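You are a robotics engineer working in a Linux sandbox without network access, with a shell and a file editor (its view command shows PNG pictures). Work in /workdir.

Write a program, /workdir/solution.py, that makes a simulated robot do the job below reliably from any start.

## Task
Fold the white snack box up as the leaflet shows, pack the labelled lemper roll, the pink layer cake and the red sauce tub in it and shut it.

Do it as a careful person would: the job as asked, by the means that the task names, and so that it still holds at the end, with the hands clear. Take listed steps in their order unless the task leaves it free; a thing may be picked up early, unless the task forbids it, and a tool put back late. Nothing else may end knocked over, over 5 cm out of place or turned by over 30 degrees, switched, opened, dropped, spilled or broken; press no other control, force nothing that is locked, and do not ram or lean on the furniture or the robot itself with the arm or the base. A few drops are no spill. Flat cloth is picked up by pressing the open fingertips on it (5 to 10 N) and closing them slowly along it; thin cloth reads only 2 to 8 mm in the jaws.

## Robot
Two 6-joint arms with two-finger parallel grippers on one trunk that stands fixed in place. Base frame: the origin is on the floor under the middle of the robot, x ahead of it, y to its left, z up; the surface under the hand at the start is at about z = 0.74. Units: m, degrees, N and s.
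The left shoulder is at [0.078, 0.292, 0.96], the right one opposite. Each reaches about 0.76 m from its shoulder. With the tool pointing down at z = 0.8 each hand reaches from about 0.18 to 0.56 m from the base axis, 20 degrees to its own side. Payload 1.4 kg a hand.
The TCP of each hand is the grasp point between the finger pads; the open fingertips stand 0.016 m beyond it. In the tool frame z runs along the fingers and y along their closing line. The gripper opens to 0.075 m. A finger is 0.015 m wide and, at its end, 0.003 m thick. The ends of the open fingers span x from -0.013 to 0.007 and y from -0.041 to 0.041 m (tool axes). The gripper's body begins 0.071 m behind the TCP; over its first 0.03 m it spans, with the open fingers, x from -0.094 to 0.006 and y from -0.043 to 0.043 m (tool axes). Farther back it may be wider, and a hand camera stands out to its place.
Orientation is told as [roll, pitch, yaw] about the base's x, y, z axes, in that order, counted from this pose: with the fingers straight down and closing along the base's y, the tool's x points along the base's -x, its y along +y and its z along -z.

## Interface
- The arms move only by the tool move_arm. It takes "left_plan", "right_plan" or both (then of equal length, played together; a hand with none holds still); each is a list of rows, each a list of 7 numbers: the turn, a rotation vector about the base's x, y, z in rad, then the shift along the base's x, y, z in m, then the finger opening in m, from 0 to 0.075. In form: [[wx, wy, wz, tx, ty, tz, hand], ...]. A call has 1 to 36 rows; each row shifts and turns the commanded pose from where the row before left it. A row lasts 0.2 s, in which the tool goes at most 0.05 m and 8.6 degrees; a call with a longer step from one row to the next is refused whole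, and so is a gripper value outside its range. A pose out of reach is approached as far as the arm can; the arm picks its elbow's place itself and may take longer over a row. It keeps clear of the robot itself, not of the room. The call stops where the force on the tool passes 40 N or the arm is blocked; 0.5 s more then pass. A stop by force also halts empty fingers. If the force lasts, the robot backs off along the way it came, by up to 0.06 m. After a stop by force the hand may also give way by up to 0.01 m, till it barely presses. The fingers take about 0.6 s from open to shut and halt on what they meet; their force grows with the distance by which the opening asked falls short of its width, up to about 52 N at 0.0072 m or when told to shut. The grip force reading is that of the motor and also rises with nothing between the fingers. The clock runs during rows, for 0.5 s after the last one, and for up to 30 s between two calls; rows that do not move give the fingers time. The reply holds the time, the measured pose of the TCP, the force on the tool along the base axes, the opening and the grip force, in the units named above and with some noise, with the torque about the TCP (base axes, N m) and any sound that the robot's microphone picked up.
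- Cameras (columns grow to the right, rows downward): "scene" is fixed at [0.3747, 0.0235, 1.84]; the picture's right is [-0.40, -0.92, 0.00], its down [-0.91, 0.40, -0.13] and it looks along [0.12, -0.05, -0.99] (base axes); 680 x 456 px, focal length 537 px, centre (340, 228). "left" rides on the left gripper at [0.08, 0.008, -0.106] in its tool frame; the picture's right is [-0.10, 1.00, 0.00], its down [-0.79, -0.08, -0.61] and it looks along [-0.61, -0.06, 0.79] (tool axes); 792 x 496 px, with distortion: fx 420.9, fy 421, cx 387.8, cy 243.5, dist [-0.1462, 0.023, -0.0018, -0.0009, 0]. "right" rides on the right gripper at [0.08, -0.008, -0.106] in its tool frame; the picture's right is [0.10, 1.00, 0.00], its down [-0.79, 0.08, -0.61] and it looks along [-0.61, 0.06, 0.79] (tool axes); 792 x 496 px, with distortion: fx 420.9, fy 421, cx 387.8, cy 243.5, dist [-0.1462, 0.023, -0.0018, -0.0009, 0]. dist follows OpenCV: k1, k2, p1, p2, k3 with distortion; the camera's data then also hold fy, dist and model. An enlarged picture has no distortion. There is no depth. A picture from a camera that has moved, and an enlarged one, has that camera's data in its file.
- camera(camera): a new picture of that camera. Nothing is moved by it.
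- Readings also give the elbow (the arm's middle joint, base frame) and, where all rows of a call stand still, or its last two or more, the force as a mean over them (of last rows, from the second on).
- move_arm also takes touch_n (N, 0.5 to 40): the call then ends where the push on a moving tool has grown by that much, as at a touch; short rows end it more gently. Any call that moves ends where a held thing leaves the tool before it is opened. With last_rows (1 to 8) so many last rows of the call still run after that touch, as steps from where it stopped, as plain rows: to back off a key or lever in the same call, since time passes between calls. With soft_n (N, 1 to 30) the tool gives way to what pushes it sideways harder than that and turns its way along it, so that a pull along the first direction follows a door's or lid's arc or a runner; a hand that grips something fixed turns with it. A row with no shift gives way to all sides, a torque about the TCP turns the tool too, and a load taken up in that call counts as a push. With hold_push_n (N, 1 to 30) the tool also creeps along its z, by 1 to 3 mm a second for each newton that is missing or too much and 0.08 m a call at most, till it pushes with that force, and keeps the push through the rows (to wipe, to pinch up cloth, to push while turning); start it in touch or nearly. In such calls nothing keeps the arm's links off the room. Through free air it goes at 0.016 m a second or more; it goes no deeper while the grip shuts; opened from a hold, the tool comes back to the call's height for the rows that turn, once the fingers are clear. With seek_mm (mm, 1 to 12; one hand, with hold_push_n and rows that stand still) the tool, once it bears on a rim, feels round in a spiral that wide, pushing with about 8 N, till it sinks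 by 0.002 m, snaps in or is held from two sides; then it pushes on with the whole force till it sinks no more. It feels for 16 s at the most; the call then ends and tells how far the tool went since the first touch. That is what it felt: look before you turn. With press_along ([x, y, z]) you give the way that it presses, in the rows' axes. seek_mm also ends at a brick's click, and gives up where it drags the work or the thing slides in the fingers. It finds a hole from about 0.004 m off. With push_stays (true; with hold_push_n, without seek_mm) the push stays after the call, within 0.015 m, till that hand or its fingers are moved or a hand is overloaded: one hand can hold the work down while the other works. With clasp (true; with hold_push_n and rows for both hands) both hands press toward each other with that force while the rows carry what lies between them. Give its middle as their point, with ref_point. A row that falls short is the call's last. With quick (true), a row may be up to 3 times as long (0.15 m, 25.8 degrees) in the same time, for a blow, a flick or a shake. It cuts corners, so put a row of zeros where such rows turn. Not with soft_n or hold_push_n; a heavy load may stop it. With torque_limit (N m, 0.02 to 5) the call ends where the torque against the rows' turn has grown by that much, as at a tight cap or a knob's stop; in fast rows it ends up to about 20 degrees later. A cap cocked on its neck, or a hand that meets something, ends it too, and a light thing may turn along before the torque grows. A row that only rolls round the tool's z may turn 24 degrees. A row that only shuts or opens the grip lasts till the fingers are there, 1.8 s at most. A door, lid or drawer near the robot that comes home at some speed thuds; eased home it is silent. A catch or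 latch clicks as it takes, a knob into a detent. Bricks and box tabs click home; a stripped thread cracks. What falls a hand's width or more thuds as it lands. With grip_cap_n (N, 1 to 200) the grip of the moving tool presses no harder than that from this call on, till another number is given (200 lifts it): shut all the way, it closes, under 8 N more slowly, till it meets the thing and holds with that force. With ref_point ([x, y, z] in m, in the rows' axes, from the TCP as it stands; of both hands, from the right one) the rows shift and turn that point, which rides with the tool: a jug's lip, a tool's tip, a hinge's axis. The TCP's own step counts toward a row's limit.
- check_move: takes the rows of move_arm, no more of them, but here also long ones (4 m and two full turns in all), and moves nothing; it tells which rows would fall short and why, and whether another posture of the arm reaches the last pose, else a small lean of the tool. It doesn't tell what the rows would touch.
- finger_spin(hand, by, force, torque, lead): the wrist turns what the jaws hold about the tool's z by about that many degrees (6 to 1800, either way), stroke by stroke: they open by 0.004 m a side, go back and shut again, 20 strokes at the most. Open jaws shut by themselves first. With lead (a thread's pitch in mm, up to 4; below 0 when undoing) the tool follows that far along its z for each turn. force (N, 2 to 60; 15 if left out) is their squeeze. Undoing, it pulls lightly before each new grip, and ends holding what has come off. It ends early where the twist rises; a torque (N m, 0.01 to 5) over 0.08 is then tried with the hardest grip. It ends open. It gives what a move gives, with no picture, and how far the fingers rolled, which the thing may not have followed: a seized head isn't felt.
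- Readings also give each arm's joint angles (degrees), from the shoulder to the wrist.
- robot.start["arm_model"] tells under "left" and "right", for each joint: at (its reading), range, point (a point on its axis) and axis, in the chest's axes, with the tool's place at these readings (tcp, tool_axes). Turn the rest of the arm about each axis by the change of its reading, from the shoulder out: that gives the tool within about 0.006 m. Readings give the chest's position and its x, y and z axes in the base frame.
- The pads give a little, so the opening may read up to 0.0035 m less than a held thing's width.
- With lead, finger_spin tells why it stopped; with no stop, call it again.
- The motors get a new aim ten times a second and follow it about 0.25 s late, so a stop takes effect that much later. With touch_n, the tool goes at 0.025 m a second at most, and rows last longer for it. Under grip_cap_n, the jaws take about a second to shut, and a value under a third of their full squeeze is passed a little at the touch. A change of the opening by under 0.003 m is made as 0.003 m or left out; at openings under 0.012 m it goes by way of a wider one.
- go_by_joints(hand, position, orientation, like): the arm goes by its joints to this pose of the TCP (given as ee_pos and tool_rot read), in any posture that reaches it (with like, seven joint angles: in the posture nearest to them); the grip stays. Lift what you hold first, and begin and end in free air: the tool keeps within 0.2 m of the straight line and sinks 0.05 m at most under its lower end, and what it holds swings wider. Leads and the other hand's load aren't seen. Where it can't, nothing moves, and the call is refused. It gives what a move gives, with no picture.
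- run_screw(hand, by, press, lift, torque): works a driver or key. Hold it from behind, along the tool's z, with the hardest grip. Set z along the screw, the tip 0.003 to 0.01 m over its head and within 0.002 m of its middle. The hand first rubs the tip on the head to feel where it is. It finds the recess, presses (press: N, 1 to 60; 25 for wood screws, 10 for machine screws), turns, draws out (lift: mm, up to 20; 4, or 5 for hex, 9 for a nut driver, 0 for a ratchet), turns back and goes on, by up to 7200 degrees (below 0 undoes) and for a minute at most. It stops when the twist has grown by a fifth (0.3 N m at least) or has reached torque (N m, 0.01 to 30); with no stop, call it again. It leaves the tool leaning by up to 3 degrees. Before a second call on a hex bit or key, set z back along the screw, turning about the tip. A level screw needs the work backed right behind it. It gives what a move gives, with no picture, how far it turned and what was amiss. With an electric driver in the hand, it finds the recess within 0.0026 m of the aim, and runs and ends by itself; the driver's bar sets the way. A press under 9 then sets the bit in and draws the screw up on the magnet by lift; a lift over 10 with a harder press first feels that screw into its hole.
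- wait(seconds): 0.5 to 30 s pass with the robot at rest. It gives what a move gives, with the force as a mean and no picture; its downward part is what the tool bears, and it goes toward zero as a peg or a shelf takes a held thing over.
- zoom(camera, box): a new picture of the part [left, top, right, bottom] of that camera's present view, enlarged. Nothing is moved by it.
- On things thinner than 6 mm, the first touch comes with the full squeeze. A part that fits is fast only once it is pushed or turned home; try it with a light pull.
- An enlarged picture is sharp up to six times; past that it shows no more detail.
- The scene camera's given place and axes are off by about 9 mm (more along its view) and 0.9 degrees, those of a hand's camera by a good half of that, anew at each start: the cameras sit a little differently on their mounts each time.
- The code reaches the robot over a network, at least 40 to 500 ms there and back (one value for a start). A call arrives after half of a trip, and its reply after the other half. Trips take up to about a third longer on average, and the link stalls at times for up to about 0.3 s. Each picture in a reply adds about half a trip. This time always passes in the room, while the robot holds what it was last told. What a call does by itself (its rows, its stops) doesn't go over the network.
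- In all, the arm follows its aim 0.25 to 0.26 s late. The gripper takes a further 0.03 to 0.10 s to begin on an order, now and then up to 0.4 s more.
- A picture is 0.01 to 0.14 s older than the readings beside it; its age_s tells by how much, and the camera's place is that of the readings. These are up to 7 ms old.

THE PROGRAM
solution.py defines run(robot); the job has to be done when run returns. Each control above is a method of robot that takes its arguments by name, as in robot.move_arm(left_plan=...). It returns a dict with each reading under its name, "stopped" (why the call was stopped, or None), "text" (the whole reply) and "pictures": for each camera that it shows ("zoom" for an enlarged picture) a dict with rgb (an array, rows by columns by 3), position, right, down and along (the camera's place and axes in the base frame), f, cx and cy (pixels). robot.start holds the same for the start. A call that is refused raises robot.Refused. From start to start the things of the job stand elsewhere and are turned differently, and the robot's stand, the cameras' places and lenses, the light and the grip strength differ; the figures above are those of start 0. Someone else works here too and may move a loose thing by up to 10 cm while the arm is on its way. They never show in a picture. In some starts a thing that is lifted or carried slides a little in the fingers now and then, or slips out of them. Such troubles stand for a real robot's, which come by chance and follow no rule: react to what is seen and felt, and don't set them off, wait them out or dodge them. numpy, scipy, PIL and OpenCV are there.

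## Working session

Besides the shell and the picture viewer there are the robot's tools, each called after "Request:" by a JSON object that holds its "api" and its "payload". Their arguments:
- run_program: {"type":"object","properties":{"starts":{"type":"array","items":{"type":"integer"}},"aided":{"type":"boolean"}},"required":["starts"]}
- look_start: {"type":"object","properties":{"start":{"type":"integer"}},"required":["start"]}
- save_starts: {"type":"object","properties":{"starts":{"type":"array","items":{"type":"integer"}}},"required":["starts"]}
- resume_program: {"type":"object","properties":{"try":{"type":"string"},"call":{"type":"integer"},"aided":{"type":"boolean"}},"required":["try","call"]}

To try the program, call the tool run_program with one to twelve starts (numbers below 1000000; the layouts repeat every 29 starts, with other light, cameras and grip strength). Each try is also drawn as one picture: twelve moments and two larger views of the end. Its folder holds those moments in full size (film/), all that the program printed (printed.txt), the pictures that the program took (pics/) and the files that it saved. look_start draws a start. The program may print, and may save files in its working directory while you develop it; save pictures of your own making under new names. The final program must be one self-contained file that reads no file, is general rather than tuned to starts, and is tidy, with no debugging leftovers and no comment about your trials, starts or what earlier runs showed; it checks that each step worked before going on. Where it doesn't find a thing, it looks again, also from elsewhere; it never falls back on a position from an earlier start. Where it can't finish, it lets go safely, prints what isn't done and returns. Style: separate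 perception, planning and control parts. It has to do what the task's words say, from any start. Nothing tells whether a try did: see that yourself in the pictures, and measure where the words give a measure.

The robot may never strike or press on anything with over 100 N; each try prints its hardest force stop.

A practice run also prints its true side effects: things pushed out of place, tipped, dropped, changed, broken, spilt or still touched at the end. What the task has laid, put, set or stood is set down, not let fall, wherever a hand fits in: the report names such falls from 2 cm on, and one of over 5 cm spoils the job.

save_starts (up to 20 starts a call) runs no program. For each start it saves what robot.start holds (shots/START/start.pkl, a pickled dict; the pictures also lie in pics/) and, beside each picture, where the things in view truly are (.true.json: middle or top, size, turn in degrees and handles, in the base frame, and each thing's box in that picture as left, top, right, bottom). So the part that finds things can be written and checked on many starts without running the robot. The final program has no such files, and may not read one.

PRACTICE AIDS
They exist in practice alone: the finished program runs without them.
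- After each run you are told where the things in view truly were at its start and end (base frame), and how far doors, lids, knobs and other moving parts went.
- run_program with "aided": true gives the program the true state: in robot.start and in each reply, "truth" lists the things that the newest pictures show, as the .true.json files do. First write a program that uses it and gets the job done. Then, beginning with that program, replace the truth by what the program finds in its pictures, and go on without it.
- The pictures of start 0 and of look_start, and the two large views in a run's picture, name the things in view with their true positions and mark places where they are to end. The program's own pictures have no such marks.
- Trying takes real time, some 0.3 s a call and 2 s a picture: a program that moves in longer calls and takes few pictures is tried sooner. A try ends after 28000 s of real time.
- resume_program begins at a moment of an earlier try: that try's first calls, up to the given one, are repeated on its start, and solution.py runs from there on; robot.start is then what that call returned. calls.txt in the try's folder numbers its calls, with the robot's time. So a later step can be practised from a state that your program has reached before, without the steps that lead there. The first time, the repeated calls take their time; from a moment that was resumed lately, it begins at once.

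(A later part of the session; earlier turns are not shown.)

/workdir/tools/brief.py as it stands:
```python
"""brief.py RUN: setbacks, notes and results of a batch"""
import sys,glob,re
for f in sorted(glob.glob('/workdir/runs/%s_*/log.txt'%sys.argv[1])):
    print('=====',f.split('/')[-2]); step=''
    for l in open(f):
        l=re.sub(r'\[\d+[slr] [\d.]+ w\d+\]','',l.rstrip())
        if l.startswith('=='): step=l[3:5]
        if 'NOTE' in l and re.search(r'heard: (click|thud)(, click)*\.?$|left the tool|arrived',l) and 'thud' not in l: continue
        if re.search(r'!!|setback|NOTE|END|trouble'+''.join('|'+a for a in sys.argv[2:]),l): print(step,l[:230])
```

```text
truly, parts that move: white snack box right front ear turns from 90 (shut) to 0 (open) degrees: -0 at the start, -0 to 91 on the way, 89.5 at the end; white snack box front wall turns from 90 (shut) to 0 (open) degrees: 0 at the start, -3.1 to 117 on the way, 89.2 at the end; white snack box left front ear turns from 90 (shut) to 0 (open) degrees: -0 at the start, -0 to 91.4 on the way, 89.5 at the end; white snack box right outer wall turns from 90 (shut) to 0 (open) degrees: 0 at the start, -2 to 89.9 on the way, 89.6 at the end; white snack box right wall top turns from 90 (shut) to 0 (open) degrees: 0 at the start, 0 to 95.3 on the way, 90.4 at the end; white snack box left outer wall turns from 90 (shut) to 0 (open) degrees: 0 at the start, 0 to 90.4 on the way, 89.6 at the end; white snack box left wall top turns from 90 (shut) to 0 (open) degrees: 0 at the start, -0.1 to 90.5 on the way, 88.2 at the end; white snack box right inner wall turns from 90 (shut) to 0 (open) degrees: 0 at the start, 0 to 109.8 on the way, 89 at the end
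ok | setbacks 0 | lid=91.1? flap=88.5

start 107: the program ran to its end; ended at 714 s after 327 calls; force stops 0; side effects: none; picture: runs/093_start107/film.png
truly, at the start (base frame, m): white snack box middle [0.429, -0.056, 0.741], turned -113.0 degrees; labelled lemper roll middle [0.552, 0.339, 0.757], turned 153.0 degrees; white snack box inside top [0.433, -0.057, 0.743], turned -113.0 degrees; pink layer cake middle [0.463, 0.274, 0.751], turned 41.0 degrees; red sauce tub middle [0.489, -0.52, 0.753], turned -9.0 degrees; white snack box right outer wall middle [0.378, -0.176, 0.741], turned to 0.0 degrees (shut 90.0, open 0.0); white snack box right wall top middle [0.363, -0.209, 0.741], turned to 0.0 degrees (shut 90.0, open 0.0); white snack box right inner wall middle [0.35, -0.242, 0.741], turned to 0.0 degrees (shut 90.0, open 0.0); white snack box right back ear middle [0.466, -0.205, 0.741], turned to 0.0 degrees (shut 90.0, open 0.0); white snack box left front ear middle [0.392, 0.093, 0.741], turned to -0.0 degrees (shut 90.0, open 0.0); white snack box right front ear middle [0.296, -0.132, 0.741], turned to -0.0 degrees (shut 90.0, open 0.0); white snack box left wall top middle [0.494, 0.098, 0.741], turned to 0.0 degrees (shut 90.0, open 0.0); white snack box left inner wall middle [0.508, 0.13, 0.741], turned to 0.0 degrees (shut 90.0, open 0.0); white snack box left outer wall middle [0.48, 0.065, 0.741], turned to 0.0 degrees (shut 90.0, open 0.0); white snack box back wall middle [0.516, -0.093, 0.741], turned to -0.0 degrees (shut 90.0, open 0.0); white snack box front wall middle [0.343, -0.019, 0.741], turned to 0.0 degrees (shut 90.0, open 0.0)
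truly, at the end (base frame, m): white snack box middle [0.429, 0.001, 0.741], turned -87.0 degrees; white snack box left wall top middle [0.423, 0.096, 0.807], turned to 89.1 degrees (shut 90.0, open 0.0); white snack box left front ear middle [0.389, 0.095, 0.773], turned to 89.5 degrees (shut 90.0, open 0.0); white snack box left outer wall middle [0.423, 0.1, 0.774], turned to 89.6 degrees (shut 90.0, open 0.0); white snack box right front ear middle [0.399, -0.095, 0.773], turned to 89.5 degrees (shut 90.0, open 0.0); white snack box right wall top middle [0.434, -0.094, 0.807], turned to 87.4 degrees (shut 90.0, open 0.0); white snack box left inner wall middle [0.424, 0.093, 0.775], turned to 90.3 degrees (shut 90.0, open 0.0); white snack box left lid wing middle [0.424, 0.088, 0.78], turned to 90.2 degrees (shut 90.0, open 0.0); white snack box right outer wall middle [0.434, -0.097, 0.774], turned to 89.6 degrees (shut 90.0, open 0.0); white snack box right inner wall middle [0.434, -0.09, 0.775], turned to 92.0 degrees (shut 90.0, open 0.0); white snack box right lid wing middle [0.434, -0.085, 0.78], turned to 90.3 degrees (shut 90.0, open 0.0); white snack box front wall middle [0.367, -0.002, 0.774], turned to 89.2 degrees (shut 90.0, open 0.0); white snack box tuck flap middle [0.37, -0.002, 0.773], turned to 88.6 degrees (shut 90.0, open 0.0); white snack box lid middle [0.429, 0.001, 0.804], turned to 91.1 degrees (shut 90.0, open 0.0)
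truly, parts that move: white snack box right outer wall turns from 90 (shut) to 0 (open) degrees: 0 at the start, 0 to 90.4 on the way, 89.6 at the end; white snack box right wall top turns from 90 (shut) to 0 (open) degrees: 0 at the start, 0 to 90.4 on the way, 87.4 at the end; white snack box right inner wall turns from 90 (shut) to 0 (open) degrees: 0 at the start, 0 to 117.5 on the way, 92 at the end; white snack box right back ear turns from 90 (shut) to 0 (open) degrees: 0 at the start, 0 to 117.7 on the way, 89.5 at the end; white snack box left front ear turns from 90 (shut) to 0 (open) degrees: -0 at the start, -0 to 91.3 on the way, 89.5 at the end; white snack box right front ear turns from 90 (shut) to 0 (open) degrees: -0 at the start, -0 to 91.2 on the way, 89.5 at the end; white snack box left wall top turns from 90 (shut) to 0 (open) degrees: 0 at the start, 0 to 91.8 on the way, 89.1 at the end; white snack box left inner wall turns from 90 (shut) to 0 (open) degrees: 0 at the start, 0 to 109.7 on the way, 90.3 at the end
ok | setbacks 2 | lid=91.1? flap=88.6?

start 90: the program ran to its end; ended at 850 s after 360 calls; force stops 0; side effects: none; picture: runs/093_start90/film.png
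truly, at the start (base frame, m): white snack box middle [0.321, -0.121, 0.741], turned -111.0 degrees; labelled lemper roll middle [0.46, 0.319, 0.757], turned -119.0 degrees; white snack box inside top [0.325, -0.122, 0.743], turned -111.0 degrees; pink layer cake middle [0.229, 0.192, 0.751], turned -141.0 degrees; red sauce tub middle [0.331, -0.39, 0.753], turned 122.0 degrees; white snack box back wall middle [0.409, -0.155, 0.741], turned to -0.0 degrees (shut 90.0, open 0.0); white snack box right back ear middle [0.363, -0.269, 0.741], turned to 0.0 degrees (shut 90.0, open 0.0); white snack box right outer wall middle [0.273, -0.243, 0.741], turned to 0.0 degrees (shut 90.0, open 0.0); white snack box left front ear middle [0.28, 0.027, 0.741], turned to -0.0 degrees (shut 90.0, open 0.0); white snack box lid middle [0.495, -0.189, 0.741], turned to -0.0 degrees (shut 90.0, open 0.0); white snack box right wall top middle [0.26, -0.276, 0.741], turned to 0.0 degrees (shut 90.0, open 0.0); white snack box right lid wing middle [0.455, -0.293, 0.741], turned to 0.0 degrees (shut 90.0, open 0.0); white snack box front wall middle [0.234, -0.087, 0.741], turned to 0.0 degrees (shut 90.0, open 0.0); white snack box right inner wall middle [0.247, -0.309, 0.741], turned to 0.0 degrees (shut 90.0, open 0.0); white snack box left back ear middle [0.452, -0.041, 0.741], turned to 0.0 degrees (shut 90.0, open 0.0); white snack box right front ear middle [0.19, -0.201, 0.741], turned to -0.0 degrees (shut 90.0, open 0.0)
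truly, at the end (base frame, m): white snack box middle [0.438, 0.007, 0.741], turned -88.0 degrees; white snack box left wall top middle [0.435, 0.103, 0.807], turned to 87.9 degrees (shut 90.0, open 0.0); white snack box right wall top middle [0.442, -0.088, 0.807], turned to 86.9 degrees (shut 90.0, open 0.0); white snack box right front ear middle [0.408, -0.089, 0.773], turned to 89.5 degrees (shut 90.0, open 0.0); white snack box left front ear middle [0.4, 0.101, 0.773], turned to 89.5 degrees (shut 90.0, open 0.0); white snack box left outer wall middle [0.435, 0.106, 0.774], turned to 89.6 degrees (shut 90.0, open 0.0); white snack box right outer wall middle [0.442, -0.091, 0.774], turned to 89.6 degrees (shut 90.0, open 0.0); white snack box left inner wall middle [0.435, 0.099, 0.775], turned to 91.5 degrees (shut 90.0, open 0.0); white snack box right inner wall middle [0.442, -0.084, 0.775], turned to 92.5 degrees (shut 90.0, open 0.0); white snack box left lid wing middle [0.436, 0.093, 0.78], turned to 92.7 degrees (shut 90.0, open 0.0); white snack box right lid wing middle [0.442, -0.077, 0.78], turned to 94.9 degrees (shut 90.0, open 0.0); white snack box front wall middle [0.377, 0.005, 0.774], turned to 89.2 degrees (shut 90.0, open 0.0); white snack box tuck flap middle [0.38, 0.005, 0.773], turned to 88.6 degrees (shut 90.0, open 0.0); white snack box lid middle [0.439, 0.007, 0.804], turned to 91.0 degrees (shut 90.0, open 0.0)
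truly, parts that move: white snack box back wall turns from 90 (shut) to 0 (open) degrees: -0 at the start, -0 to 138.8 on the way, 91.2 at the end; white snack box right back ear turns from 90 (shut) to 0 (open) degrees: 0 at the start, -1.2 to 118.9 on the way, 89.6 at the end; white snack box right outer wall turns from 90 (shut) to 0 (open) degrees: 0 at the start, 0 to 90.4 on the way, 89.6 at the end; white snack box left front ear turns from 90 (shut) to 0 (open) degrees: -0 at the start, -0.7 to 91.5 on the way, 89.5 at the end; white snack box lid turns from 90 (shut) to 0 (open) degrees: -0 at the start, -4 to 91.1 on the way, 91 at the end; white snack box right wall top turns from 90 (shut) to 0 (open) degrees: 0 at the start, -0.1 to 90.3 on the way, 86.9 at the end; white snack box right lid wing turns from 90 (shut) to 0 (open) degrees: 0 at the start, 0 to 172 on the way, 94.9 at the end; white snack box front wall turns from 90 (shut) to 0 (open) degrees: 0 at the start, -4 to 116.9 on the way, 89.2 at the end
ok | setbacks 4 | lid=91.0? flap=88.6?

start 91: the program ran to its end; ended at 739 s after 324 calls; force stops 1, the hardest at 40 N; side effects: none; picture: runs/093_start91/film.png
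truly, at the start (base frame, m): white snack box middle [0.437, -0.146, 0.741], turned -152.0 degrees; labelled lemper roll middle [0.506, 0.13, 0.757], turned 96.0 degrees; white snack box inside top [0.439, -0.149, 0.743], turned -152.0 degrees; pink layer cake middle [0.65, 0.2, 0.751], turned -111.0 degrees; red sauce tub middle [0.35, -0.476, 0.753], turned -108.0 degrees; white snack box right wall top middle [0.29, -0.223, 0.741], turned to 0.0 degrees (shut 90.0, open 0.0); white snack box right outer wall middle [0.321, -0.207, 0.741], turned to 0.0 degrees (shut 90.0, open 0.0); white snack box right inner wall middle [0.259, -0.24, 0.741], turned to 0.0 degrees (shut 90.0, open 0.0); white snack box right back ear middle [0.372, -0.285, 0.741], turned to 0.0 degrees (shut 90.0, open 0.0); white snack box right front ear middle [0.286, -0.121, 0.741], turned to -0.0 degrees (shut 90.0, open 0.0); white snack box right lid wing middle [0.426, -0.363, 0.741], turned to 0.0 degrees (shut 90.0, open 0.0); white snack box back wall middle [0.481, -0.229, 0.741], turned to -0.0 degrees (shut 90.0, open 0.0); white snack box front wall middle [0.394, -0.063, 0.741], turned to 0.0 degrees (shut 90.0, open 0.0); white snack box lid middle [0.524, -0.311, 0.741], turned to -0.0 degrees (shut 90.0, open 0.0); white snack box left back ear middle [0.589, -0.171, 0.741], turned to 0.0 degrees (shut 90.0, open 0.0); white snack box left outer wall middle [0.553, -0.085, 0.741], turned to 0.0 degrees (shut 90.0, open 0.0)
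truly, at the end (base frame, m): white snack box middle [0.419, 0.008, 0.741], turned -86.0 degrees; white snack box left wall top middle [0.413, 0.104, 0.807], turned to 87.7 degrees (shut 90.0, open 0.0); white snack box left front ear middle [0.379, 0.101, 0.773], turned to 89.5 degrees (shut 90.0, open 0.0); white snack box right wall top middle [0.425, -0.087, 0.807], turned to 88.5 degrees (shut 90.0, open 0.0); white snack box left outer wall middle [0.413, 0.107, 0.774], turned to 89.6 degrees (shut 90.0, open 0.0); white snack box right outer wall middle [0.425, -0.09, 0.774], turned to 89.6 degrees (shut 90.0, open 0.0); white snack box left inner wall middle [0.413, 0.1, 0.775], turned to 91.7 degrees (shut 90.0, open 0.0); white snack box left lid wing middle [0.414, 0.095, 0.78], turned to 91.4 degrees (shut 90.0, open 0.0); white snack box right inner wall middle [0.425, -0.083, 0.775], turned to 90.8 degrees (shut 90.0, open 0.0); white snack box right lid wing middle [0.425, -0.077, 0.78], turned to 92.3 degrees (shut 90.0, open 0.0); white snack box front wall middle [0.357, 0.005, 0.774], turned to 89.2 degrees (shut 90.0, open 0.0); white snack box tuck flap middle [0.36, 0.005, 0.773], turned to 88.6 degrees (shut 90.0, open 0.0)
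truly, parts that move: white snack box right wall top turns from 90 (shut) to 0 (open) degrees: 0 at the start, 0 to 90.3 on the way, 88.5 at the end; white snack box right outer wall turns from 90 (shut) to 0 (open) degrees: 0 at the start, 0 to 90.4 on the way, 89.6 at the end; white snack box right inner wall turns from 90 (shut) to 0 (open) degrees: 0 at the start, 0 to 115.5 on the way, 90.8 at the end; white snack box right back ear turns from 90 (shut) to 0 (open) degrees: 0 at the start, -1.5 to 117.1 on the way, 89.6 at the end; white snack box right front ear turns from 90 (shut) to 0 (open) degrees: -0 at the start, -0 to 91.7 on the way, 89.5 at the end; white snack box right lid wing turns from 90 (shut) to 0 (open) degrees: 0 at the start, 0 to 172 on the way, 92.3 at the end; white snack box back wall turns from 90 (shut) to 0 (open) degrees: -0 at the start, -0 to 138.8 on the way, 91.2 at the end; white snack box front wall turns from 90 (shut) to 0 (open) degrees: 0 at the start, -4.5 to 117 on the way, 89.2 at the end
ok | setbacks 1 | lid=91.0? flap=88.6

start 63: the program ran to its end; ended at 554 s after 257 calls; force stops 1, the hardest at 40 N; side effects: none; picture: runs/093_start63/film.png
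truly, at the start (base frame, m): white snack box middle [0.445, -0.192, 0.741], turned -10.0 degrees; labelled lemper roll middle [0.243, 0.081, 0.757], turned -167.0 degrees; white snack box inside top [0.446, -0.188, 0.743], turned -10.0 degrees; pink layer cake middle [0.246, 0.201, 0.751], turned -155.0 degrees; red sauce tub middle [0.401, -0.572, 0.753], turned 132.0 degrees; white snack box left front ear middle [0.308, -0.262, 0.741], turned to -0.0 degrees (shut 90.0, open 0.0); white snack box left lid wing middle [0.369, 0.012, 0.741], turned to 0.0 degrees (shut 90.0, open 0.0); white snack box left back ear middle [0.341, -0.079, 0.741], turned to 0.0 degrees (shut 90.0, open 0.0); white snack box front wall middle [0.429, -0.284, 0.741], turned to 0.0 degrees (shut 90.0, open 0.0); white snack box left outer wall middle [0.316, -0.169, 0.741], turned to 0.0 degrees (shut 90.0, open 0.0); white snack box left wall top middle [0.281, -0.163, 0.741], turned to 0.0 degrees (shut 90.0, open 0.0); white snack box left inner wall middle [0.246, -0.156, 0.741], turned to 0.0 degrees (shut 90.0, open 0.0); white snack box lid middle [0.478, -0.008, 0.741], turned to -0.0 degrees (shut 90.0, open 0.0); white snack box back wall middle [0.462, -0.099, 0.741], turned to -0.0 degrees (shut 90.0, open 0.0); white snack box tuck flap middle [0.494, 0.079, 0.741], turned to -0.0 degrees (shut 90.0, open 0.0); white snack box right front ear middle [0.549, -0.305, 0.741], turned to -0.0 degrees (shut 90.0, open 0.0)
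truly, at the end (base frame, m): white snack box middle [0.451, -0.004, 0.741], turned -91.0 degrees; labelled lemper roll middle [0.452, 0.047, 0.76], turned -89.0 degrees; white snack box inside top [0.455, -0.004, 0.743], turned -91.0 degrees; pink layer cake middle [0.241, 0.211, 0.751], turned -144.0 degrees; red sauce tub middle [0.401, -0.572, 0.753], turned 132.0 degrees; white snack box right wall top middle [0.449, -0.099, 0.807], turned to 90.0 degrees (shut 90.0, open 0.0); white snack box right lid wing middle [0.511, -0.116, 0.867], turned to 1.3 degrees (shut 90.0, open 0.0); white snack box right outer wall middle [0.449, -0.102, 0.774], turned to 89.6 degrees (shut 90.0, open 0.0); white snack box left wall top middle [0.453, 0.092, 0.807], turned to 89.1 degrees (shut 90.0, open 0.0); white snack box left lid wing middle [0.516, 0.106, 0.867], turned to 1.4 degrees (shut 90.0, open 0.0); white snack box left outer wall middle [0.453, 0.095, 0.774], turned to 89.6 degrees (shut 90.0, open 0.0); white snack box left inner wall middle [0.453, 0.088, 0.775], turned to 90.2 degrees (shut 90.0, open 0.0); white snack box left back ear middle [0.488, 0.091, 0.773], turned to 89.5 degrees (shut 90.0, open 0.0); white snack box front wall middle [0.389, -0.002, 0.774], turned to 89.2 degrees (shut 90.0, open 0.0)
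truly, parts that move: white snack box left front ear turns from 90 (shut) to 0 (open) degrees: -0 at the start, -0 to 91.3 on the way, 89.5 at the end; white snack box left lid wing turns from 90 (shut) to 0 (open) degrees: 0 at the start, 0 to 1.5 on the way, 1.4 at the end; white snack box left back ear turns from 90 (shut) to 0 (open) degrees: 0 at the start, -0.9 to 113.7 on the way, 89.5 at the end; white snack box front wall turns from 90 (shut) to 0 (open) degrees: 0 at the start, -4.7 to 117.1 on the way, 89.2 at the end; white snack box left outer wall turns from 90 (shut) to 0 (open) degrees: 0 at the start, -1.7 to 90.4 on the way, 89.6 at the end; white snack box left wall top turns from 90 (shut) to 0 (open) degrees: 0 at the start, 0 to 90.3 on the way, 89.1 at the end; white snack box left inner wall turns from 90 (shut) to 0 (open) degrees: 0 at the start, 0 to 122.1 on the way, 90.2 at the end; white snack box lid turns from 90 (shut) to 0 (open) degrees: -0 at the start, -0.1 to 12.2 on the way, 0.1 at the end
FAILED in 12 pack the layer cake at call 255: Setback('a pose was out of reach') | setbacks 4 | lid=0.1? flap=0.9?

start 64: the program ran to its end; ended at 646 s after 293 calls; force stops 0; side effects: none; picture: runs/093_start64/film.png
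truly, at the start (base frame, m): white snack box middle [0.442, -0.213, 0.741], turned 22.0 degrees; labelled lemper roll middle [0.406, 0.289, 0.757], turned -80.0 degrees; white snack box inside top [0.44, -0.209, 0.743], turned 22.0 degrees; pink layer cake middle [0.533, 0.129, 0.751], turned -86.0 degrees; red sauce tub middle [0.543, -0.484, 0.753], turned 79.0 degrees; white snack box left outer wall middle [0.32, -0.262, 0.741], turned to -0.0 degrees (shut 90.0, open 0.0); white snack box left wall top middle [0.287, -0.276, 0.741], turned to -0.0 degrees (shut 90.0, open 0.0); white snack box left inner wall middle [0.255, -0.289, 0.741], turned to -0.0 degrees (shut 90.0, open 0.0); white snack box left back ear middle [0.293, -0.173, 0.741], turned to 0.0 degrees (shut 90.0, open 0.0); white snack box left front ear middle [0.363, -0.345, 0.741], turned to -0.0 degrees (shut 90.0, open 0.0); white snack box tuck flap middle [0.338, 0.042, 0.741], turned to -0.0 degrees (shut 90.0, open 0.0); white snack box back wall middle [0.406, -0.125, 0.741], turned to -0.0 degrees (shut 90.0, open 0.0); white snack box left lid wing middle [0.268, -0.081, 0.741], turned to 0.0 degrees (shut 90.0, open 0.0); white snack box front wall middle [0.477, -0.3, 0.741], turned to 0.0 degrees (shut 90.0, open 0.0); white snack box lid middle [0.372, -0.04, 0.741], turned to -0.0 degrees (shut 90.0, open 0.0); white snack box right lid wing middle [0.474, 0.003, 0.741], turned to 0.0 degrees (shut 90.0, open 0.0)
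truly, at the end (base frame, m): white snack box middle [0.442, -0.01, 0.741], turned -91.0 degrees; white snack box left wall top middle [0.443, 0.085, 0.807], turned to 87.8 degrees (shut 90.0, open 0.0); white snack box left front ear middle [0.409, 0.086, 0.773], turned to 89.5 degrees (shut 90.0, open 0.0); white snack box left outer wall middle [0.443, 0.089, 0.774], turned to 89.6 degrees (shut 90.0, open 0.0); white snack box left inner wall middle [0.443, 0.081, 0.775], turned to 91.6 degrees (shut 90.0, open 0.0); white snack box left lid wing middle [0.443, 0.076, 0.78], turned to 91.4 degrees (shut 90.0, open 0.0); white snack box right wall top middle [0.441, -0.105, 0.807], turned to 89.1 degrees (shut 90.0, open 0.0); white snack box right outer wall middle [0.441, -0.108, 0.774], turned to 89.6 degrees (shut 90.0, open 0.0); white snack box right inner wall middle [0.441, -0.101, 0.775], turned to 90.3 degrees (shut 90.0, open 0.0); white snack box right lid wing middle [0.441, -0.097, 0.78], turned to 89.5 degrees (shut 90.0, open 0.0); white snack box front wall middle [0.38, -0.009, 0.774], turned to 89.2 degrees (shut 90.0, open 0.0); white snack box tuck flap middle [0.383, -0.009, 0.773], turned to 88.6 degrees (shut 90.0, open 0.0); white snack box lid middle [0.442, -0.01, 0.804], turned to 91.0 degrees (shut 90.0, open 0.0)
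truly, parts that move: white snack box left outer wall turns from 90 (shut) to 0 (open) degrees: -0 at the start, -0 to 90.1 on the way, 89.6 at the end; white snack box left wall top turns from 90 (shut) to 0 (open) degrees: -0 at the start, -0 to 89.9 on the way, 87.8 at the end; white snack box left inner wall turns from 90 (shut) to 0 (open) degrees: -0 at the start, -0 to 110.9 on the way, 91.6 at the end; white snack box left back ear turns from 90 (shut) to 0 (open) degrees: 0 at the start, -0.8 to 120 on the way, 89.6 at the end; white snack box left front ear turns from 90 (shut) to 0 (open) degrees: -0 at the start, -0 to 90.9 on the way, 89.5 at the end; white snack box tuck flap turns from 90 (shut) to 0 (open) degrees: -0 at the start, -0 to 132.3 on the way, 88.6 at the end; white snack box back wall turns from 90 (shut) to 0 (open) degrees: -0 at the start, -0 to 138.9 on the way, 91.2 at the end; white snack box left lid wing turns from 90 (shut) to 0 (open) degrees: 0 at the start, 0 to 172 on the way, 91.4 at the end
ok | setbacks 0 | lid=91.0 flap=88.6

start 65: the program ran to its end; ended at 826 s after 338 calls; force stops 1, the hardest at 40 N; side effects: none; picture: runs/093_start65/film.png
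truly, at the start (base frame, m): white snack box middle [0.406, -0.023, 0.741], turned -108.0 degrees; labelled lemper roll middle [0.441, 0.279, 0.757], turned 91.0 degrees; white snack box inside top [0.41, -0.024, 0.743], turned -108.0 degrees; pink layer cake middle [0.597, 0.166, 0.751], turned 163.0 degrees; red sauce tub middle [0.382, -0.372, 0.753], turned 173.0 degrees; white snack box right wall top middle [0.356, -0.182, 0.741], turned to 0.0 degrees (shut 90.0, open 0.0); white snack box right outer wall middle [0.367, -0.148, 0.741], turned to 0.0 degrees (shut 90.0, open 0.0); white snack box right inner wall middle [0.345, -0.216, 0.741], turned to 0.0 degrees (shut 90.0, open 0.0); white snack box right back ear middle [0.458, -0.168, 0.741], turned to 0.0 degrees (shut 90.0, open 0.0); white snack box right front ear middle [0.281, -0.112, 0.741], turned to -0.0 degrees (shut 90.0, open 0.0); white snack box back wall middle [0.496, -0.051, 0.741], turned to -0.0 degrees (shut 90.0, open 0.0); white snack box front wall middle [0.317, 0.005, 0.741], turned to 0.0 degrees (shut 90.0, open 0.0); white snack box right lid wing middle [0.551, -0.186, 0.741], turned to 0.0 degrees (shut 90.0, open 0.0); white snack box left front ear middle [0.355, 0.122, 0.741], turned to -0.0 degrees (shut 90.0, open 0.0); white snack box lid middle [0.584, -0.079, 0.741], turned to -0.0 degrees (shut 90.0, open 0.0); white snack box left outer wall middle [0.446, 0.102, 0.741], turned to 0.0 degrees (shut 90.0, open 0.0)
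truly, at the end (base frame, m): white snack box middle [0.445, 0.006, 0.741], turned -88.0 degrees; white snack box left wall top middle [0.441, 0.101, 0.807], turned to 87.0 degrees (shut 90.0, open 0.0); white snack box left front ear middle [0.407, 0.099, 0.773], turned to 89.5 degrees (shut 90.0, open 0.0); white snack box left outer wall middle [0.441, 0.104, 0.774], turned to 89.6 degrees (shut 90.0, open 0.0); white snack box right front ear middle [0.415, -0.091, 0.773], turned to 89.5 degrees (shut 90.0, open 0.0); white snack box right wall top middle [0.449, -0.089, 0.807], turned to 87.8 degrees (shut 90.0, open 0.0); white snack box left inner wall middle [0.441, 0.097, 0.775], turned to 92.4 degrees (shut 90.0, open 0.0); white snack box left lid wing middle [0.442, 0.092, 0.78], turned to 92.3 degrees (shut 90.0, open 0.0); white snack box right outer wall middle [0.449, -0.093, 0.774], turned to 89.6 degrees (shut 90.0, open 0.0); white snack box right inner wall middle [0.449, -0.085, 0.775], turned to 91.6 degrees (shut 90.0, open 0.0); white snack box right lid wing middle [0.449, -0.08, 0.78], turned to 93.6 degrees (shut 90.0, open 0.0); white snack box front wall middle [0.383, 0.003, 0.774], turned to 89.2 degrees (shut 90.0, open 0.0); white snack box tuck flap middle [0.386, 0.003, 0.773], turned to 88.6 degrees (shut 90.0, open 0.0); white snack box lid middle [0.445, 0.006, 0.804], turned to 91.0 degrees (shut 90.0, open 0.0)
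truly, parts that move: white snack box right wall top turns from 90 (shut) to 0 (open) degrees: 0 at the start, 0 to 90.5 on the way, 87.8 at the end; white snack box right outer wall turns from 90 (shut) to 0 (open) degrees: 0 at the start, 0 to 90.4 on the way, 89.6 at the end; white snack box right inner wall turns from 90 (shut) to 0 (open) degrees: 0 at the start, 0 to 118.2 on the way, 91.6 at the end; white snack box right back ear turns from 90 (shut) to 0 (open) degrees: 0 at the start, -1.1 to 116.2 on the way, 89.6 at the end; white snack box right front ear turns from 90 (shut) to 0 (open) degrees: -0 at the start, -0 to 93 on the way, 89.5 at the end; white snack box back wall turns from 90 (shut) to 0 (open) degrees: -0 at the start, -0 to 139 on the way, 91.2 at the end; white snack box front wall turns from 90 (shut) to 0 (open) degrees: 0 at the start, -4.6 to 116.6 on the way, 89.2 at the end; white snack box right lid wing turns from 90 (shut) to 0 (open) degrees: 0 at the start, 0 to 172 on the way, 93.6 at the end
ok | setbacks 1 | lid=91.0? flap=88.6?

start 67: the program ran to its end; ended at 749 s after 359 calls; force stops 1, the hardest at 40 N; side effects: none; picture: runs/093_start67/film.png
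truly, at the start (base frame, m): white snack box middle [0.399, -0.205, 0.741], turned -91.0 degrees; labelled lemper roll middle [0.585, 0.109, 0.757], turned 100.0 degrees; white snack box inside top [0.403, -0.205, 0.743], turned -91.0 degrees; pink layer cake middle [0.334, 0.12, 0.751], turned -63.0 degrees; red sauce tub middle [0.531, -0.428, 0.753], turned -48.0 degrees; white snack box front wall middle [0.305, -0.204, 0.741], turned to 0.0 degrees (shut 90.0, open 0.0); white snack box left front ear middle [0.308, -0.081, 0.741], turned to -0.0 degrees (shut 90.0, open 0.0); white snack box right front ear middle [0.304, -0.326, 0.741], turned to -0.0 degrees (shut 90.0, open 0.0); white snack box left inner wall middle [0.402, -0.003, 0.741], turned to 0.0 degrees (shut 90.0, open 0.0); white snack box left wall top middle [0.402, -0.038, 0.741], turned to 0.0 degrees (shut 90.0, open 0.0); white snack box right outer wall middle [0.397, -0.336, 0.741], turned to 0.0 degrees (shut 90.0, open 0.0); white snack box left outer wall middle [0.401, -0.074, 0.741], turned to 0.0 degrees (shut 90.0, open 0.0); white snack box right wall top middle [0.396, -0.372, 0.741], turned to 0.0 degrees (shut 90.0, open 0.0); white snack box back wall middle [0.493, -0.207, 0.741], turned to -0.0 degrees (shut 90.0, open 0.0); white snack box right inner wall middle [0.396, -0.407, 0.741], turned to 0.0 degrees (shut 90.0, open 0.0); white snack box right back ear middle [0.49, -0.329, 0.741], turned to 0.0 degrees (shut 90.0, open 0.0)
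truly, at the end (base frame, m): white snack box middle [0.42, -0.003, 0.741], turned -89.0 degrees; white snack box left wall top middle [0.418, 0.092, 0.807], turned to 87.0 degrees (shut 90.0, open 0.0); white snack box left outer wall middle [0.418, 0.096, 0.774], turned to 89.6 degrees (shut 90.0, open 0.0); white snack box right wall top middle [0.421, -0.098, 0.807], turned to 87.9 degrees (shut 90.0, open 0.0); white snack box right front ear middle [0.387, -0.099, 0.773], turned to 89.5 degrees (shut 90.0, open 0.0); white snack box left inner wall middle [0.418, 0.088, 0.775], turned to 92.4 degrees (shut 90.0, open 0.0); white snack box left lid wing middle [0.419, 0.084, 0.78], turned to 91.3 degrees (shut 90.0, open 0.0); white snack box right outer wall middle [0.421, -0.101, 0.774], turned to 89.6 degrees (shut 90.0, open 0.0); white snack box right inner wall middle [0.421, -0.094, 0.775], turned to 91.5 degrees (shut 90.0, open 0.0); white snack box right lid wing middle [0.421, -0.089, 0.78], turned to 91.2 degrees (shut 90.0, open 0.0); white snack box front wall middle [0.358, -0.004, 0.774], turned to 89.2 degrees (shut 90.0, open 0.0); white snack box tuck flap middle [0.361, -0.004, 0.773], turned to 88.6 degrees (shut 90.0, open 0.0); white snack box lid middle [0.42, -0.003, 0.804], turned to 91.1 degrees (shut 90.0, open 0.0)
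truly, parts that move: white snack box front wall turns from 90 (shut) to 0 (open) degrees: 0 at the start, -1.8 to 117.2 on the way, 89.2 at the end; white snack box left front ear turns from 90 (shut) to 0 (open) degrees: -0 at the start, -0 to 91.3 on the way, 89.5 at the end; white snack box right front ear turns from 90 (shut) to 0 (open) degrees: -0 at the start, -0 to 91.4 on the way, 89.5 at the end; white snack box left inner wall turns from 90 (shut) to 0 (open) degrees: 0 at the start, 0 to 110.4 on the way, 92.4 at the end; white snack box left wall top turns from 90 (shut) to 0 (open) degrees: 0 at the start, 0 to 91.5 on the way, 87 at the end; white snack box right outer wall turns from 90 (shut) to 0 (open) degrees: 0 at the start, -0.5 to 90.4 on the way, 89.6 at the end; white snack box left outer wall turns from 90 (shut) to 0 (open) degrees: 0 at the start, -2.1 to 90 on the way, 89.6 at the end; white snack box right wall top turns from 90 (shut) to 0 (open) degrees: 0 at the start, 0 to 90.3 on the way, 87.9 at the end
ok | setbacks 0 | lid=91.1? flap=88.6
```

```bash
cd /workdir; python3 tools/brief.py 093 | cut -c1-220
```

```text
===== 093_start107
12 !! pick:2002 < move:2041 < pack:2086 < <lambda>:2386
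12 #224 setback: the layer cake is not where it was box d(1,2,-0) |
12 !! pack:2085 < <lambda>:2386
12 #237 setback: the layer cake could not be packed from where it was box d(0,2,-0) |
17 END ok | front=89.2 back=91.1? lid=91.1? flap=88.6? fe+=89.5 be+=89.5? o+=89.6 r+=87.4 i+=92.0 w+=90.3 fe-=89.5 be-=89.6 o-=89.6 r-=89.1 i-=90.3 w-=90.2
===== 093_start110
9    NOTE 214 stopped in row 1 (right hand): the force on the tool passed its limit at 40 N (the readings are from after the stop); the commanded pose is now the measured one
17 END ok | front=89.2 back=91.1? lid=91.1? flap=88.5 fe+=89.5? be+=89.6? o+=89.6 r+=90.4 i+=89.0 w+=90.3 fe-=89.5 be-=89.6 o-=89.6 r-=88.2 i-=91.2 w-=90.6
===== 093_start111
1  !! pick:2002 < move:2041 < move_aside:2067 < park:2060
1  #44 setback: the layer cake is not where it was r(-179,246,42)F(-0,-0,-0)o68 box d(-14,6,2) |
1  #54 trouble cake at [ 564 -227] err(112,236,21) z0 tilt0  tub at [ 490 -551] err(-12,-6,0) z0 tilt0 open [74.9, 10.1]
1  !! play:1673 < follow:1637 < carry:2020 < move:2044 < move_aside:2067 < park:2060
1  #55 setback: stopped in row 28 (right hand): the held thing left the tool; the commanded pose is now the measured one r(50,41,26)F(-0,-0,0)o0 box d(81,-174,-7) |
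1  !! plan_slide:1426 < bring_blank:2103 < lay_out:2119
1  #83 setback: the hands cannot both get at the blank r(45,-56,190)F(-0,0,0)o75 box d(-9,7,2) |
1  !! plan_slide:1426 < bring_blank:2103 < lay_out:2119
1  #100 setback: the hands cannot both get at the blank r(44,-55,191)F(-0,-0,-0)o75 box d(-9,7,2) |
1  !! plan_slide:1426 < bring_blank:2103 < lay_out:2119
1  #107 setback: the hands cannot both get at the blank r(44,-55,191)F(-0,-0,-0)o75 box d(-9,7,2) |
1  !! plan_slide:1426 < bring_blank:2103 < lay_out:2119
1  #114 setback: the hands cannot both get at the blank r(44,-55,191)F(-0,-0,-0)o75 box d(-9,7,2) |
1  !! plan_slide:1426 < bring_blank:2103 < lay_out:2119 Setback('the hands cannot both get at the blank')
1  END FAILED in 1 lay the blank out at call 114: Setback('the hands cannot both get at the blank') |
===== 093_start182
17 END ok | front=89.2 back=91.2? lid=91.1? flap=88.6 fe+=89.5? be+=89.5? o+=89.6 r+=88.2 i+=91.2 w+=91.5 fe-=89.5 be-=89.6 o-=89.6 r-=87.9 i-=91.4 w-=91.0
===== 093_start63
9    NOTE 187 stopped in row 1 (right hand): the force on the tool passed its limit at 40 N (the readings are from after the stop); the commanded pose is now the measured one
12   NOTE 222 right hand out of reach, approached as far as the arm can: row 3 (row 3: the arm would meet the robot's body; short by 0.009 m and 1.0 degrees)
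12 !! play:1678 < follow:1637 < pick:2004 < move:2041 < pack:2086 < <lambda>:2386
12 #222 setback: a pose was out of reach r(-210,-215,25)F(-2,-1,-3)o68 box d(-1,-1,1) |
12   NOTE 232 right hand out of reach, approached as far as the arm can: row 3 (row 3: the arm would meet the robot's body; short by 0.009 m and 0.0 degrees)
12 !! play:1678 < follow:1637 < pick:2004 < move:2041 < pack:2086 < <lambda>:2386
12 #232 setback: a pose was out of reach r(-214,-216,27)F(-2,-0,-4)o68 box d(-1,-1,1) |
12   NOTE 242 right hand out of reach, approached as far as the arm can: row 3 (row 3: the arm would meet the robot's body; short by 0.011 m and 0.0 degrees)
12 !! play:1678 < follow:1637 < pick:2004 < move:2041 < pack:2086 < <lambda>:2386
12 #242 setback: a pose was out of reach r(-212,-218,26)F(-2,-0,-4)o68 box d(-1,-1,1) |
12   NOTE 252 right hand out of reach, approached as far as the arm can: row 3 (row 3: the arm would meet the robot's body; short by 0.01 m and 0.0 degrees)
12 !! play:1678 < follow:1637 < pick:2004 < move:2041 < pack:2086 < <lambda>:2386
12 #252 setback: a pose was out of reach r(-213,-217,27)F(-2,-0,-4)o68 box d(-1,-1,1) |
12 !! play:1678 < follow:1637 < pick:2004 < move:2041 < pack:2086 < <lambda>:2386 Setback('a pose was out of reach')
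12 END FAILED in 12 pack the layer cake at call 255: Setback('a pose was out of reach') | front=89.2 back=89.2? flap=0.9? fe+=89.5? be+=89.5? o+=89.6? r+=90.0 i+=89.4? w+=1.3 fe-=89.5? be-=89.5? o-=89.6 r-=89.1 i-=90.2 w
===== 093_start64
17 END ok | front=89.2 back=91.2? lid=91.0 flap=88.6 fe+=89.5? be+=89.6? o+=89.6 r+=89.1 i+=90.3 w+=89.5 fe-=89.5 be-=89.6 o-=89.6 r-=87.8 i-=91.6 w-=91.4
===== 093_start65
1  #44 trouble cake at [599 220] err(-11,-51,-32) z0 tilt0 open [0.0, 75.1]
1  !! play:1673 < follow:1637 < carry:2020 < move:2044 < move_aside:2067 < park:2060
1  #45 setback: stopped in row 11 (left hand): the held thing left the tool; the commanded pose is now the measured one box d(-4,7,-0) |
9    NOTE 206 stopped in row 1 (left hand): the force on the tool passed its limit at 40 N (the readings are from after the stop); the commanded pose is now the measured one
17 END ok | front=89.2 back=91.2? lid=91.0? flap=88.6? fe+=89.5 be+=89.6? o+=89.6 r+=87.8 i+=91.6 w+=93.6 fe-=89.5 be-=89.6 o-=89.6 r-=87.0 i-=92.4 w-=92.3
===== 093_start67
9    NOTE 238 stopped in row 1 (left hand): the force on the tool passed its limit at 40 N (the readings are from after the stop); the commanded pose is now the measured one
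17 END ok | front=89.2 back=91.2? lid=91.1? flap=88.6 fe+=89.5 be+=89.5? o+=89.6 r+=87.9 i+=91.5 w+=91.2 fe-=89.5 be-=89.6 o-=89.6 r-=87.0 i-=92.4 w-=91.3
===== 093_start90
1    NOTE 45 right hand out of reach, approached as far as the arm can: row 3 (row 3: the arm would meet the robot's body; short by 0.004 m and 1.0 degrees)
1  !! play:1678 < follow:1637 < pick:2004 < move:2041 < move_aside:2067 < park:2060
1  #45 setback: a pose was out of reach r(-258,-213,19)F(-1,-1,-2)o68 box d(-9,9,1) |
12 !! pick:2002 < move:2041 < pack:2086 < <lambda>:2386
12 #244 setback: the layer cake is not where it was box d(-8,13,1) |
12 !! pick:2002 < move:2041 < move_aside:2067 < pack:2084 < <lambda>:2386
12 #250 setback: the layer cake is not where it was r(-192,-183,78)F(-1,-1,-2)o68 box d(-8,13,1) |
12 !! pack:2085 < <lambda>:2386
12 #263 setback: the layer cake could not be packed from where it was l(-251,-85,75)F(-2,-0,2)o39 box d(-8,13,1) |
17 END ok | front=89.2 back=91.2? lid=91.0? flap=88.6? fe+=89.5 be+=89.6? o+=89.6 r+=86.9 i+=92.5 w+=94.9 fe-=89.5 be-=89.6 o-=89.6 r-=87.9 i-=91.5 w-=92.7
===== 093_start91
9    NOTE 198 stopped in row 1 (left hand): the force on the tool passed its limit at 40 N (the readings are from after the stop); the commanded pose is now the measured one
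11 !! pick:2002 < move:2041 < pack:2086 < <lambda>:2386
11 #212 setback: the lemper roll is not where it was box d(-9,-7,2) |
17 END ok | front=89.2 back=91.2? lid=91.0? flap=88.6 fe+=89.5? be+=89.6? o+=89.6 r+=88.5 i+=90.8 w+=92.3 fe-=89.5 be-=89.6 o-=89.6 r-=87.7 i-=91.7 w-=91.4
```

```bash
cd /workdir; cat runs/093_start111/log.txt | cut -c1-330; sed -n '/^== 11/,$p' runs/093_start63/log.txt | cut -c1-260 | head -30
```

```text
== 0 find the box and the snacks
[1s 0.79 w143][2s 0.86 w359][3l 0.85 w312][4l 0.79 w234][5l 0.85 w195][6r 0.86 w332][7r 0.80 w295][8r 0.86 w251]#26 snacks [0.68, 0.82, 0.89] roll at [509 155] err(15,-25,-14) z0 tilt0 cake at [685  34] err(7,-26,2) z0 tilt0  tub at [ 491 -540] err(-13,-17,0) z0 tilt0 open [74.9, 74.9]
MARK 0 call 26 t=28
side -1
== 1 lay the blank out
[9s 0.79 w143][10s 0.86 w359]#29 snacks [0.77] roll at [509 155] err(11,-20,0) z0 tilt0 open [74.9, 74.9]
#31 seen 0.85 open [74.9, 74.9]
#33 seen 0.86 roll at [509 155] err(9,-19,-3) z0 tilt0 open [74.9, 74.9]
#35 gripped roll at [509 155] err(10,-21,-2) z0 tilt0 open [32.8, 74.9]
#37 set down roll at [556 351] err(-37,-217,83) z0 tilt1 open [32.8, 74.9]
#40 snacks [0.85] roll at [556 351] err(16,-19,-1) z0 tilt0 cake at [685  34] err(6,-25,-2) z0 tilt0 open [74.9, 74.9]
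#42 seen 0.51 open [74.9, 67.9]
#44 seen 0.40 cake at [685  34] err(-5,-25,-8) z0 tilt0 open [74.9, 67.9]
!! pick:2002 < move:2041 < move_aside:2067 < park:2060
#44 setback: the layer cake is not where it was r(-179,246,42)F(-0,-0,-0)o68 box d(-14,6,2) | 
Trying again, for the layer cake is not where it was.
#47 snacks [0.86] cake at [685  34] err(6,-25,-1) z0 tilt0 open [74.9, 74.9]
#49 seen 0.51 open [74.9, 67.9]
#51 seen 0.42 cake at [685  34] err(-6,-25,-7) z0 tilt0 open [74.9, 67.9]
#53 gripped cake at [691  37] err(-15,-28,10) z0 tilt0 open [74.9, 29.6]
  NOTE 54 stopped in row 28 (right hand): the held thing left the tool; the commanded pose is now the measured one
#54 trouble cake at [ 564 -227] err(112,236,21) z0 tilt0  tub at [ 490 -551] err(-12,-6,0) z0 tilt0 open [74.9, 10.1]
!! play:1673 < follow:1637 < carry:2020 < move:2044 < move_aside:2067 < park:2060
#55 setback: stopped in row 28 (right hand): the held thing left the tool; the commanded pose is now the measured one r(50,41,26)F(-0,-0,0)o0 box d(81,-174,-7) | 
Trying again, for stopped in row 28 (right hand): the held thing left the tool; the commanded pose is now the measured one.
#60 snacks [0.81] cake at [ 564 -227] err(-2,-19,-2) z0 tilt0 open [74.9, 74.9]
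#62 seen 0.80 open [74.9, 69.0]
#64 seen 0.75 cake at [ 564 -227] err(-6,-20,-2) z0 tilt0 open [74.9, 65.9]
#66 gripped cake at [ 565 -228] err(-7,-19,-2) z0 tilt0 open [74.9, 29.3]
#68 set down cake at [ 427 -461] err(131,214,32) z3 tilt0 open [74.9, 29.3]
#71 snacks [0.91] cake at [ 427 -461] err(-15,-23,-3) z3 tilt0  tub at [ 490 -551] err(-13,-16,0) z0 tilt0 open [74.9, 74.9]
[11s 0.57 w112][12s 0.62 w294]#73 blank r(18,-36,191)F(0,-0,-1)o75 box d(-9,7,2) | 
[13s 0.59 w225]#78 slid l(-169,36,11)F(-4,-0,-6)o0 r(70,87,2)F(-2,1,-5)o7 box d(-39,20,7) | 
[14s 0.58 w119][15s 0.65 w307]#83 blank r(45,-56,190)F(-0,0,0)o75 box d(-9,7,2) | 
!! plan_slide:1426 < bring_blank:2103 < lay_out:2119
#83 setback: the hands cannot both get at the blank r(45,-56,190)F(-0,0,0)o75 box d(-9,7,2) | 
Trying again, for the hands cannot both get at the blank.
[16s 0.58 w119][17s 0.65 w307]#86 snacks [0.76] roll at [556 351] err(17,-23,-0) z0 tilt0 cake at [ 453 -407] err(-41,-77,1) z3 tilt0 open [74.9, 74.9]
#87 snacks [0.81] cake at [ 453 -407] err(-8,-16,-2) z3 tilt0 open [74.9, 74.9]
#89 seen 0.82 open [74.9, 69.0]
#91 seen 0.80 cake at [ 453 -407] err(-7,-21,-1) z3 tilt0 open [74.9, 65.9]
#93 gripped cake at [ 453 -407] err(-7,-22,-2) z3 tilt0 open [74.9, 30.0]
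#95 set down cake at [ 565 -473] err(-119,44,-12) z0 tilt0 open [74.9, 30.4]
#98 snacks [0.91] cake at [ 566 -473] err(-10,-27,-2) z0 tilt0  tub at [ 490 -551] err(-13,-16,0) z0 tilt0 open [74.9, 74.9]
[18s 0.61 w118][19s 0.67 w307]#100 blank r(44,-55,191)F(-0,-0,-0)o75 box d(-9,7,2) | 
!! plan_slide:1426 < bring_blank:2103 < lay_out:2119
#100 setback: the hands cannot both get at the blank r(44,-55,191)F(-0,-0,-0)o75 box d(-9,7,2) | 
Trying again, for the hands cannot both get at the blank.
[20s 0.61 w118][21s 0.67 w307]#103 snacks [0.77] roll at [556 351] err(17,-23,-2) z0 tilt0 open [74.9, 74.9]
#104 snacks [0.82] cake at [ 566 -473] err(-11,-18,-2) z0 tilt0 open [74.9, 74.9]
#105 snacks [0.91]  tub at [ 490 -551] err(-13,-16,0) z0 tilt0 open [74.9, 74.9]
[22s 0.60 w118][23s 0.67 w307]#107 blank r(44,-55,191)F(-0,-0,-0)o75 box d(-9,7,2) | 
!! plan_slide:1426 < bring_blank:2103 < lay_out:2119
#107 setback: the hands cannot both get at the blank r(44,-55,191)F(-0,-0,-0)o75 box d(-9,7,2) | 
Trying again, for the hands cannot both get at the blank.
[24s 0.60 w118][25s 0.67 w307]#110 snacks [0.76] roll at [556 351] err(18,-23,-2) z0 tilt0 open [74.9, 74.9]
#111 snacks [0.82] cake at [ 566 -473] err(-11,-18,-2) z0 tilt0 open [74.9, 74.9]
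#112 snacks [0.91]  tub at [ 490 -551] err(-13,-16,0) z0 tilt0 open [74.9, 74.9]
[26s 0.61 w118][27s 0.67 w307]#114 blank r(44,-55,191)F(-0,-0,-0)o75 box d(-9,7,2) | 
!! plan_slide:1426 < bring_blank:2103 < lay_out:2119
#114 setback: the hands cannot both get at the blank r(44,-55,191)F(-0,-0,-0)o75 box d(-9,7,2) | 
!! plan_slide:1426 < bring_blank:2103 < lay_out:2119 Setback('the hands cannot both get at the blank')
#115 failed r(44,-55,191)F(-0,-0,-0)o75 box d(-9,7,2) | 
END FAILED in 1 lay the blank out at call 114: Setback('the hands cannot both get at the blank') | 
== 11 pack the lemper roll
[50s 0.76 w281]#198 looked box d(-1,-1,1) | front=89.1? r+=90.0 r-=89.1
#199 snacks [0.82] roll at [362 363] err(4,-1,-0) z0 tilt0 cake at [241 211] err(8,-8,-12) z0 tilt0 open [74.9, 74.9]
#201 seen 0.84 open [74.9, 74.9]
#203 seen 0.85 roll at [362 363] err(3,0,1) z0 tilt0 open [74.9, 74.9]
#205 gripped roll at [360 364] err(5,1,-0) z0 tilt0 open [33.3, 74.9]
[51s 0.76 w267][52s 0.79 w171]#211 set down roll at [452  44] err(-87,321,41) z3 tilt2 open [33.3, 74.9]
[53s 0.77 w282]#214 looked box d(-1,-1,1) | 
#215 snacks [0.59] roll at [452  47] err(1,-0,4) z3 tilt0 open [74.9, 74.9]
MARK 11 call 215 t=473
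== 12 pack the layer cake
[54s 0.77 w282]#216 looked box d(-1,-1,1) | 
#217 snacks [0.88] cake at [241 211] err(4,1,0) z0 tilt0 open [74.9, 74.9]
#219 seen 0.78 open [74.9, 67.8]
#221 seen 0.75 cake at [241 211] err(-0,9,-2) z0 tilt0 open [74.9, 67.8]
  NOTE 222 right hand out of reach, approached as far as the arm can: row 3 (row 3: the arm would meet the robot's body; short by 0.009 m and 1.0 degrees)
!! play:1678 < follow:1637 < pick:2004 < move:2041 < pack:2086 < <lambda>:2386
#222 setback: a pose was out of reach r(-210,-215,25)F(-2,-1,-3)o68 box d(-1,-1,1) | 
Trying again, for a pose was out of reach.
[55s 0.77 w283]#226 looked box d(-1,-1,1) | 
#227 snacks [0.87] cake at [241 211] err(4,1,-1) z0 tilt0 open [74.9, 74.9]
#229 seen 0.78 open [74.9, 67.8]
#231 seen 0.75 cake at [241 211] err(-1,10,-2) z0 tilt0 open [74.9, 67.8]
  NOTE 232 right hand out of reach, approached as far as the arm can: row 3 (row 3: the arm would meet the robot's body; short by 0.009 m and 0.0 degrees)
!! play:1678 < follow:1637 < pick:2004 < move:2041 < pack:2086 < <lambda>:2386
#232 setback: a pose was out of reach r(-214,-216,27)F(-2,-0,-4)o68 box d(-1,-1,1) | 
Trying again, for a pose was out of reach.
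[56s 0.77 w283]#236 looked box d(-1,-1,1) | 
#237 snacks [0.87] cake at [241 211] err(4,1,-1) z0 tilt0 open [74.9, 74.9]
#239 seen 0.78 open [74.9, 67.8]
```

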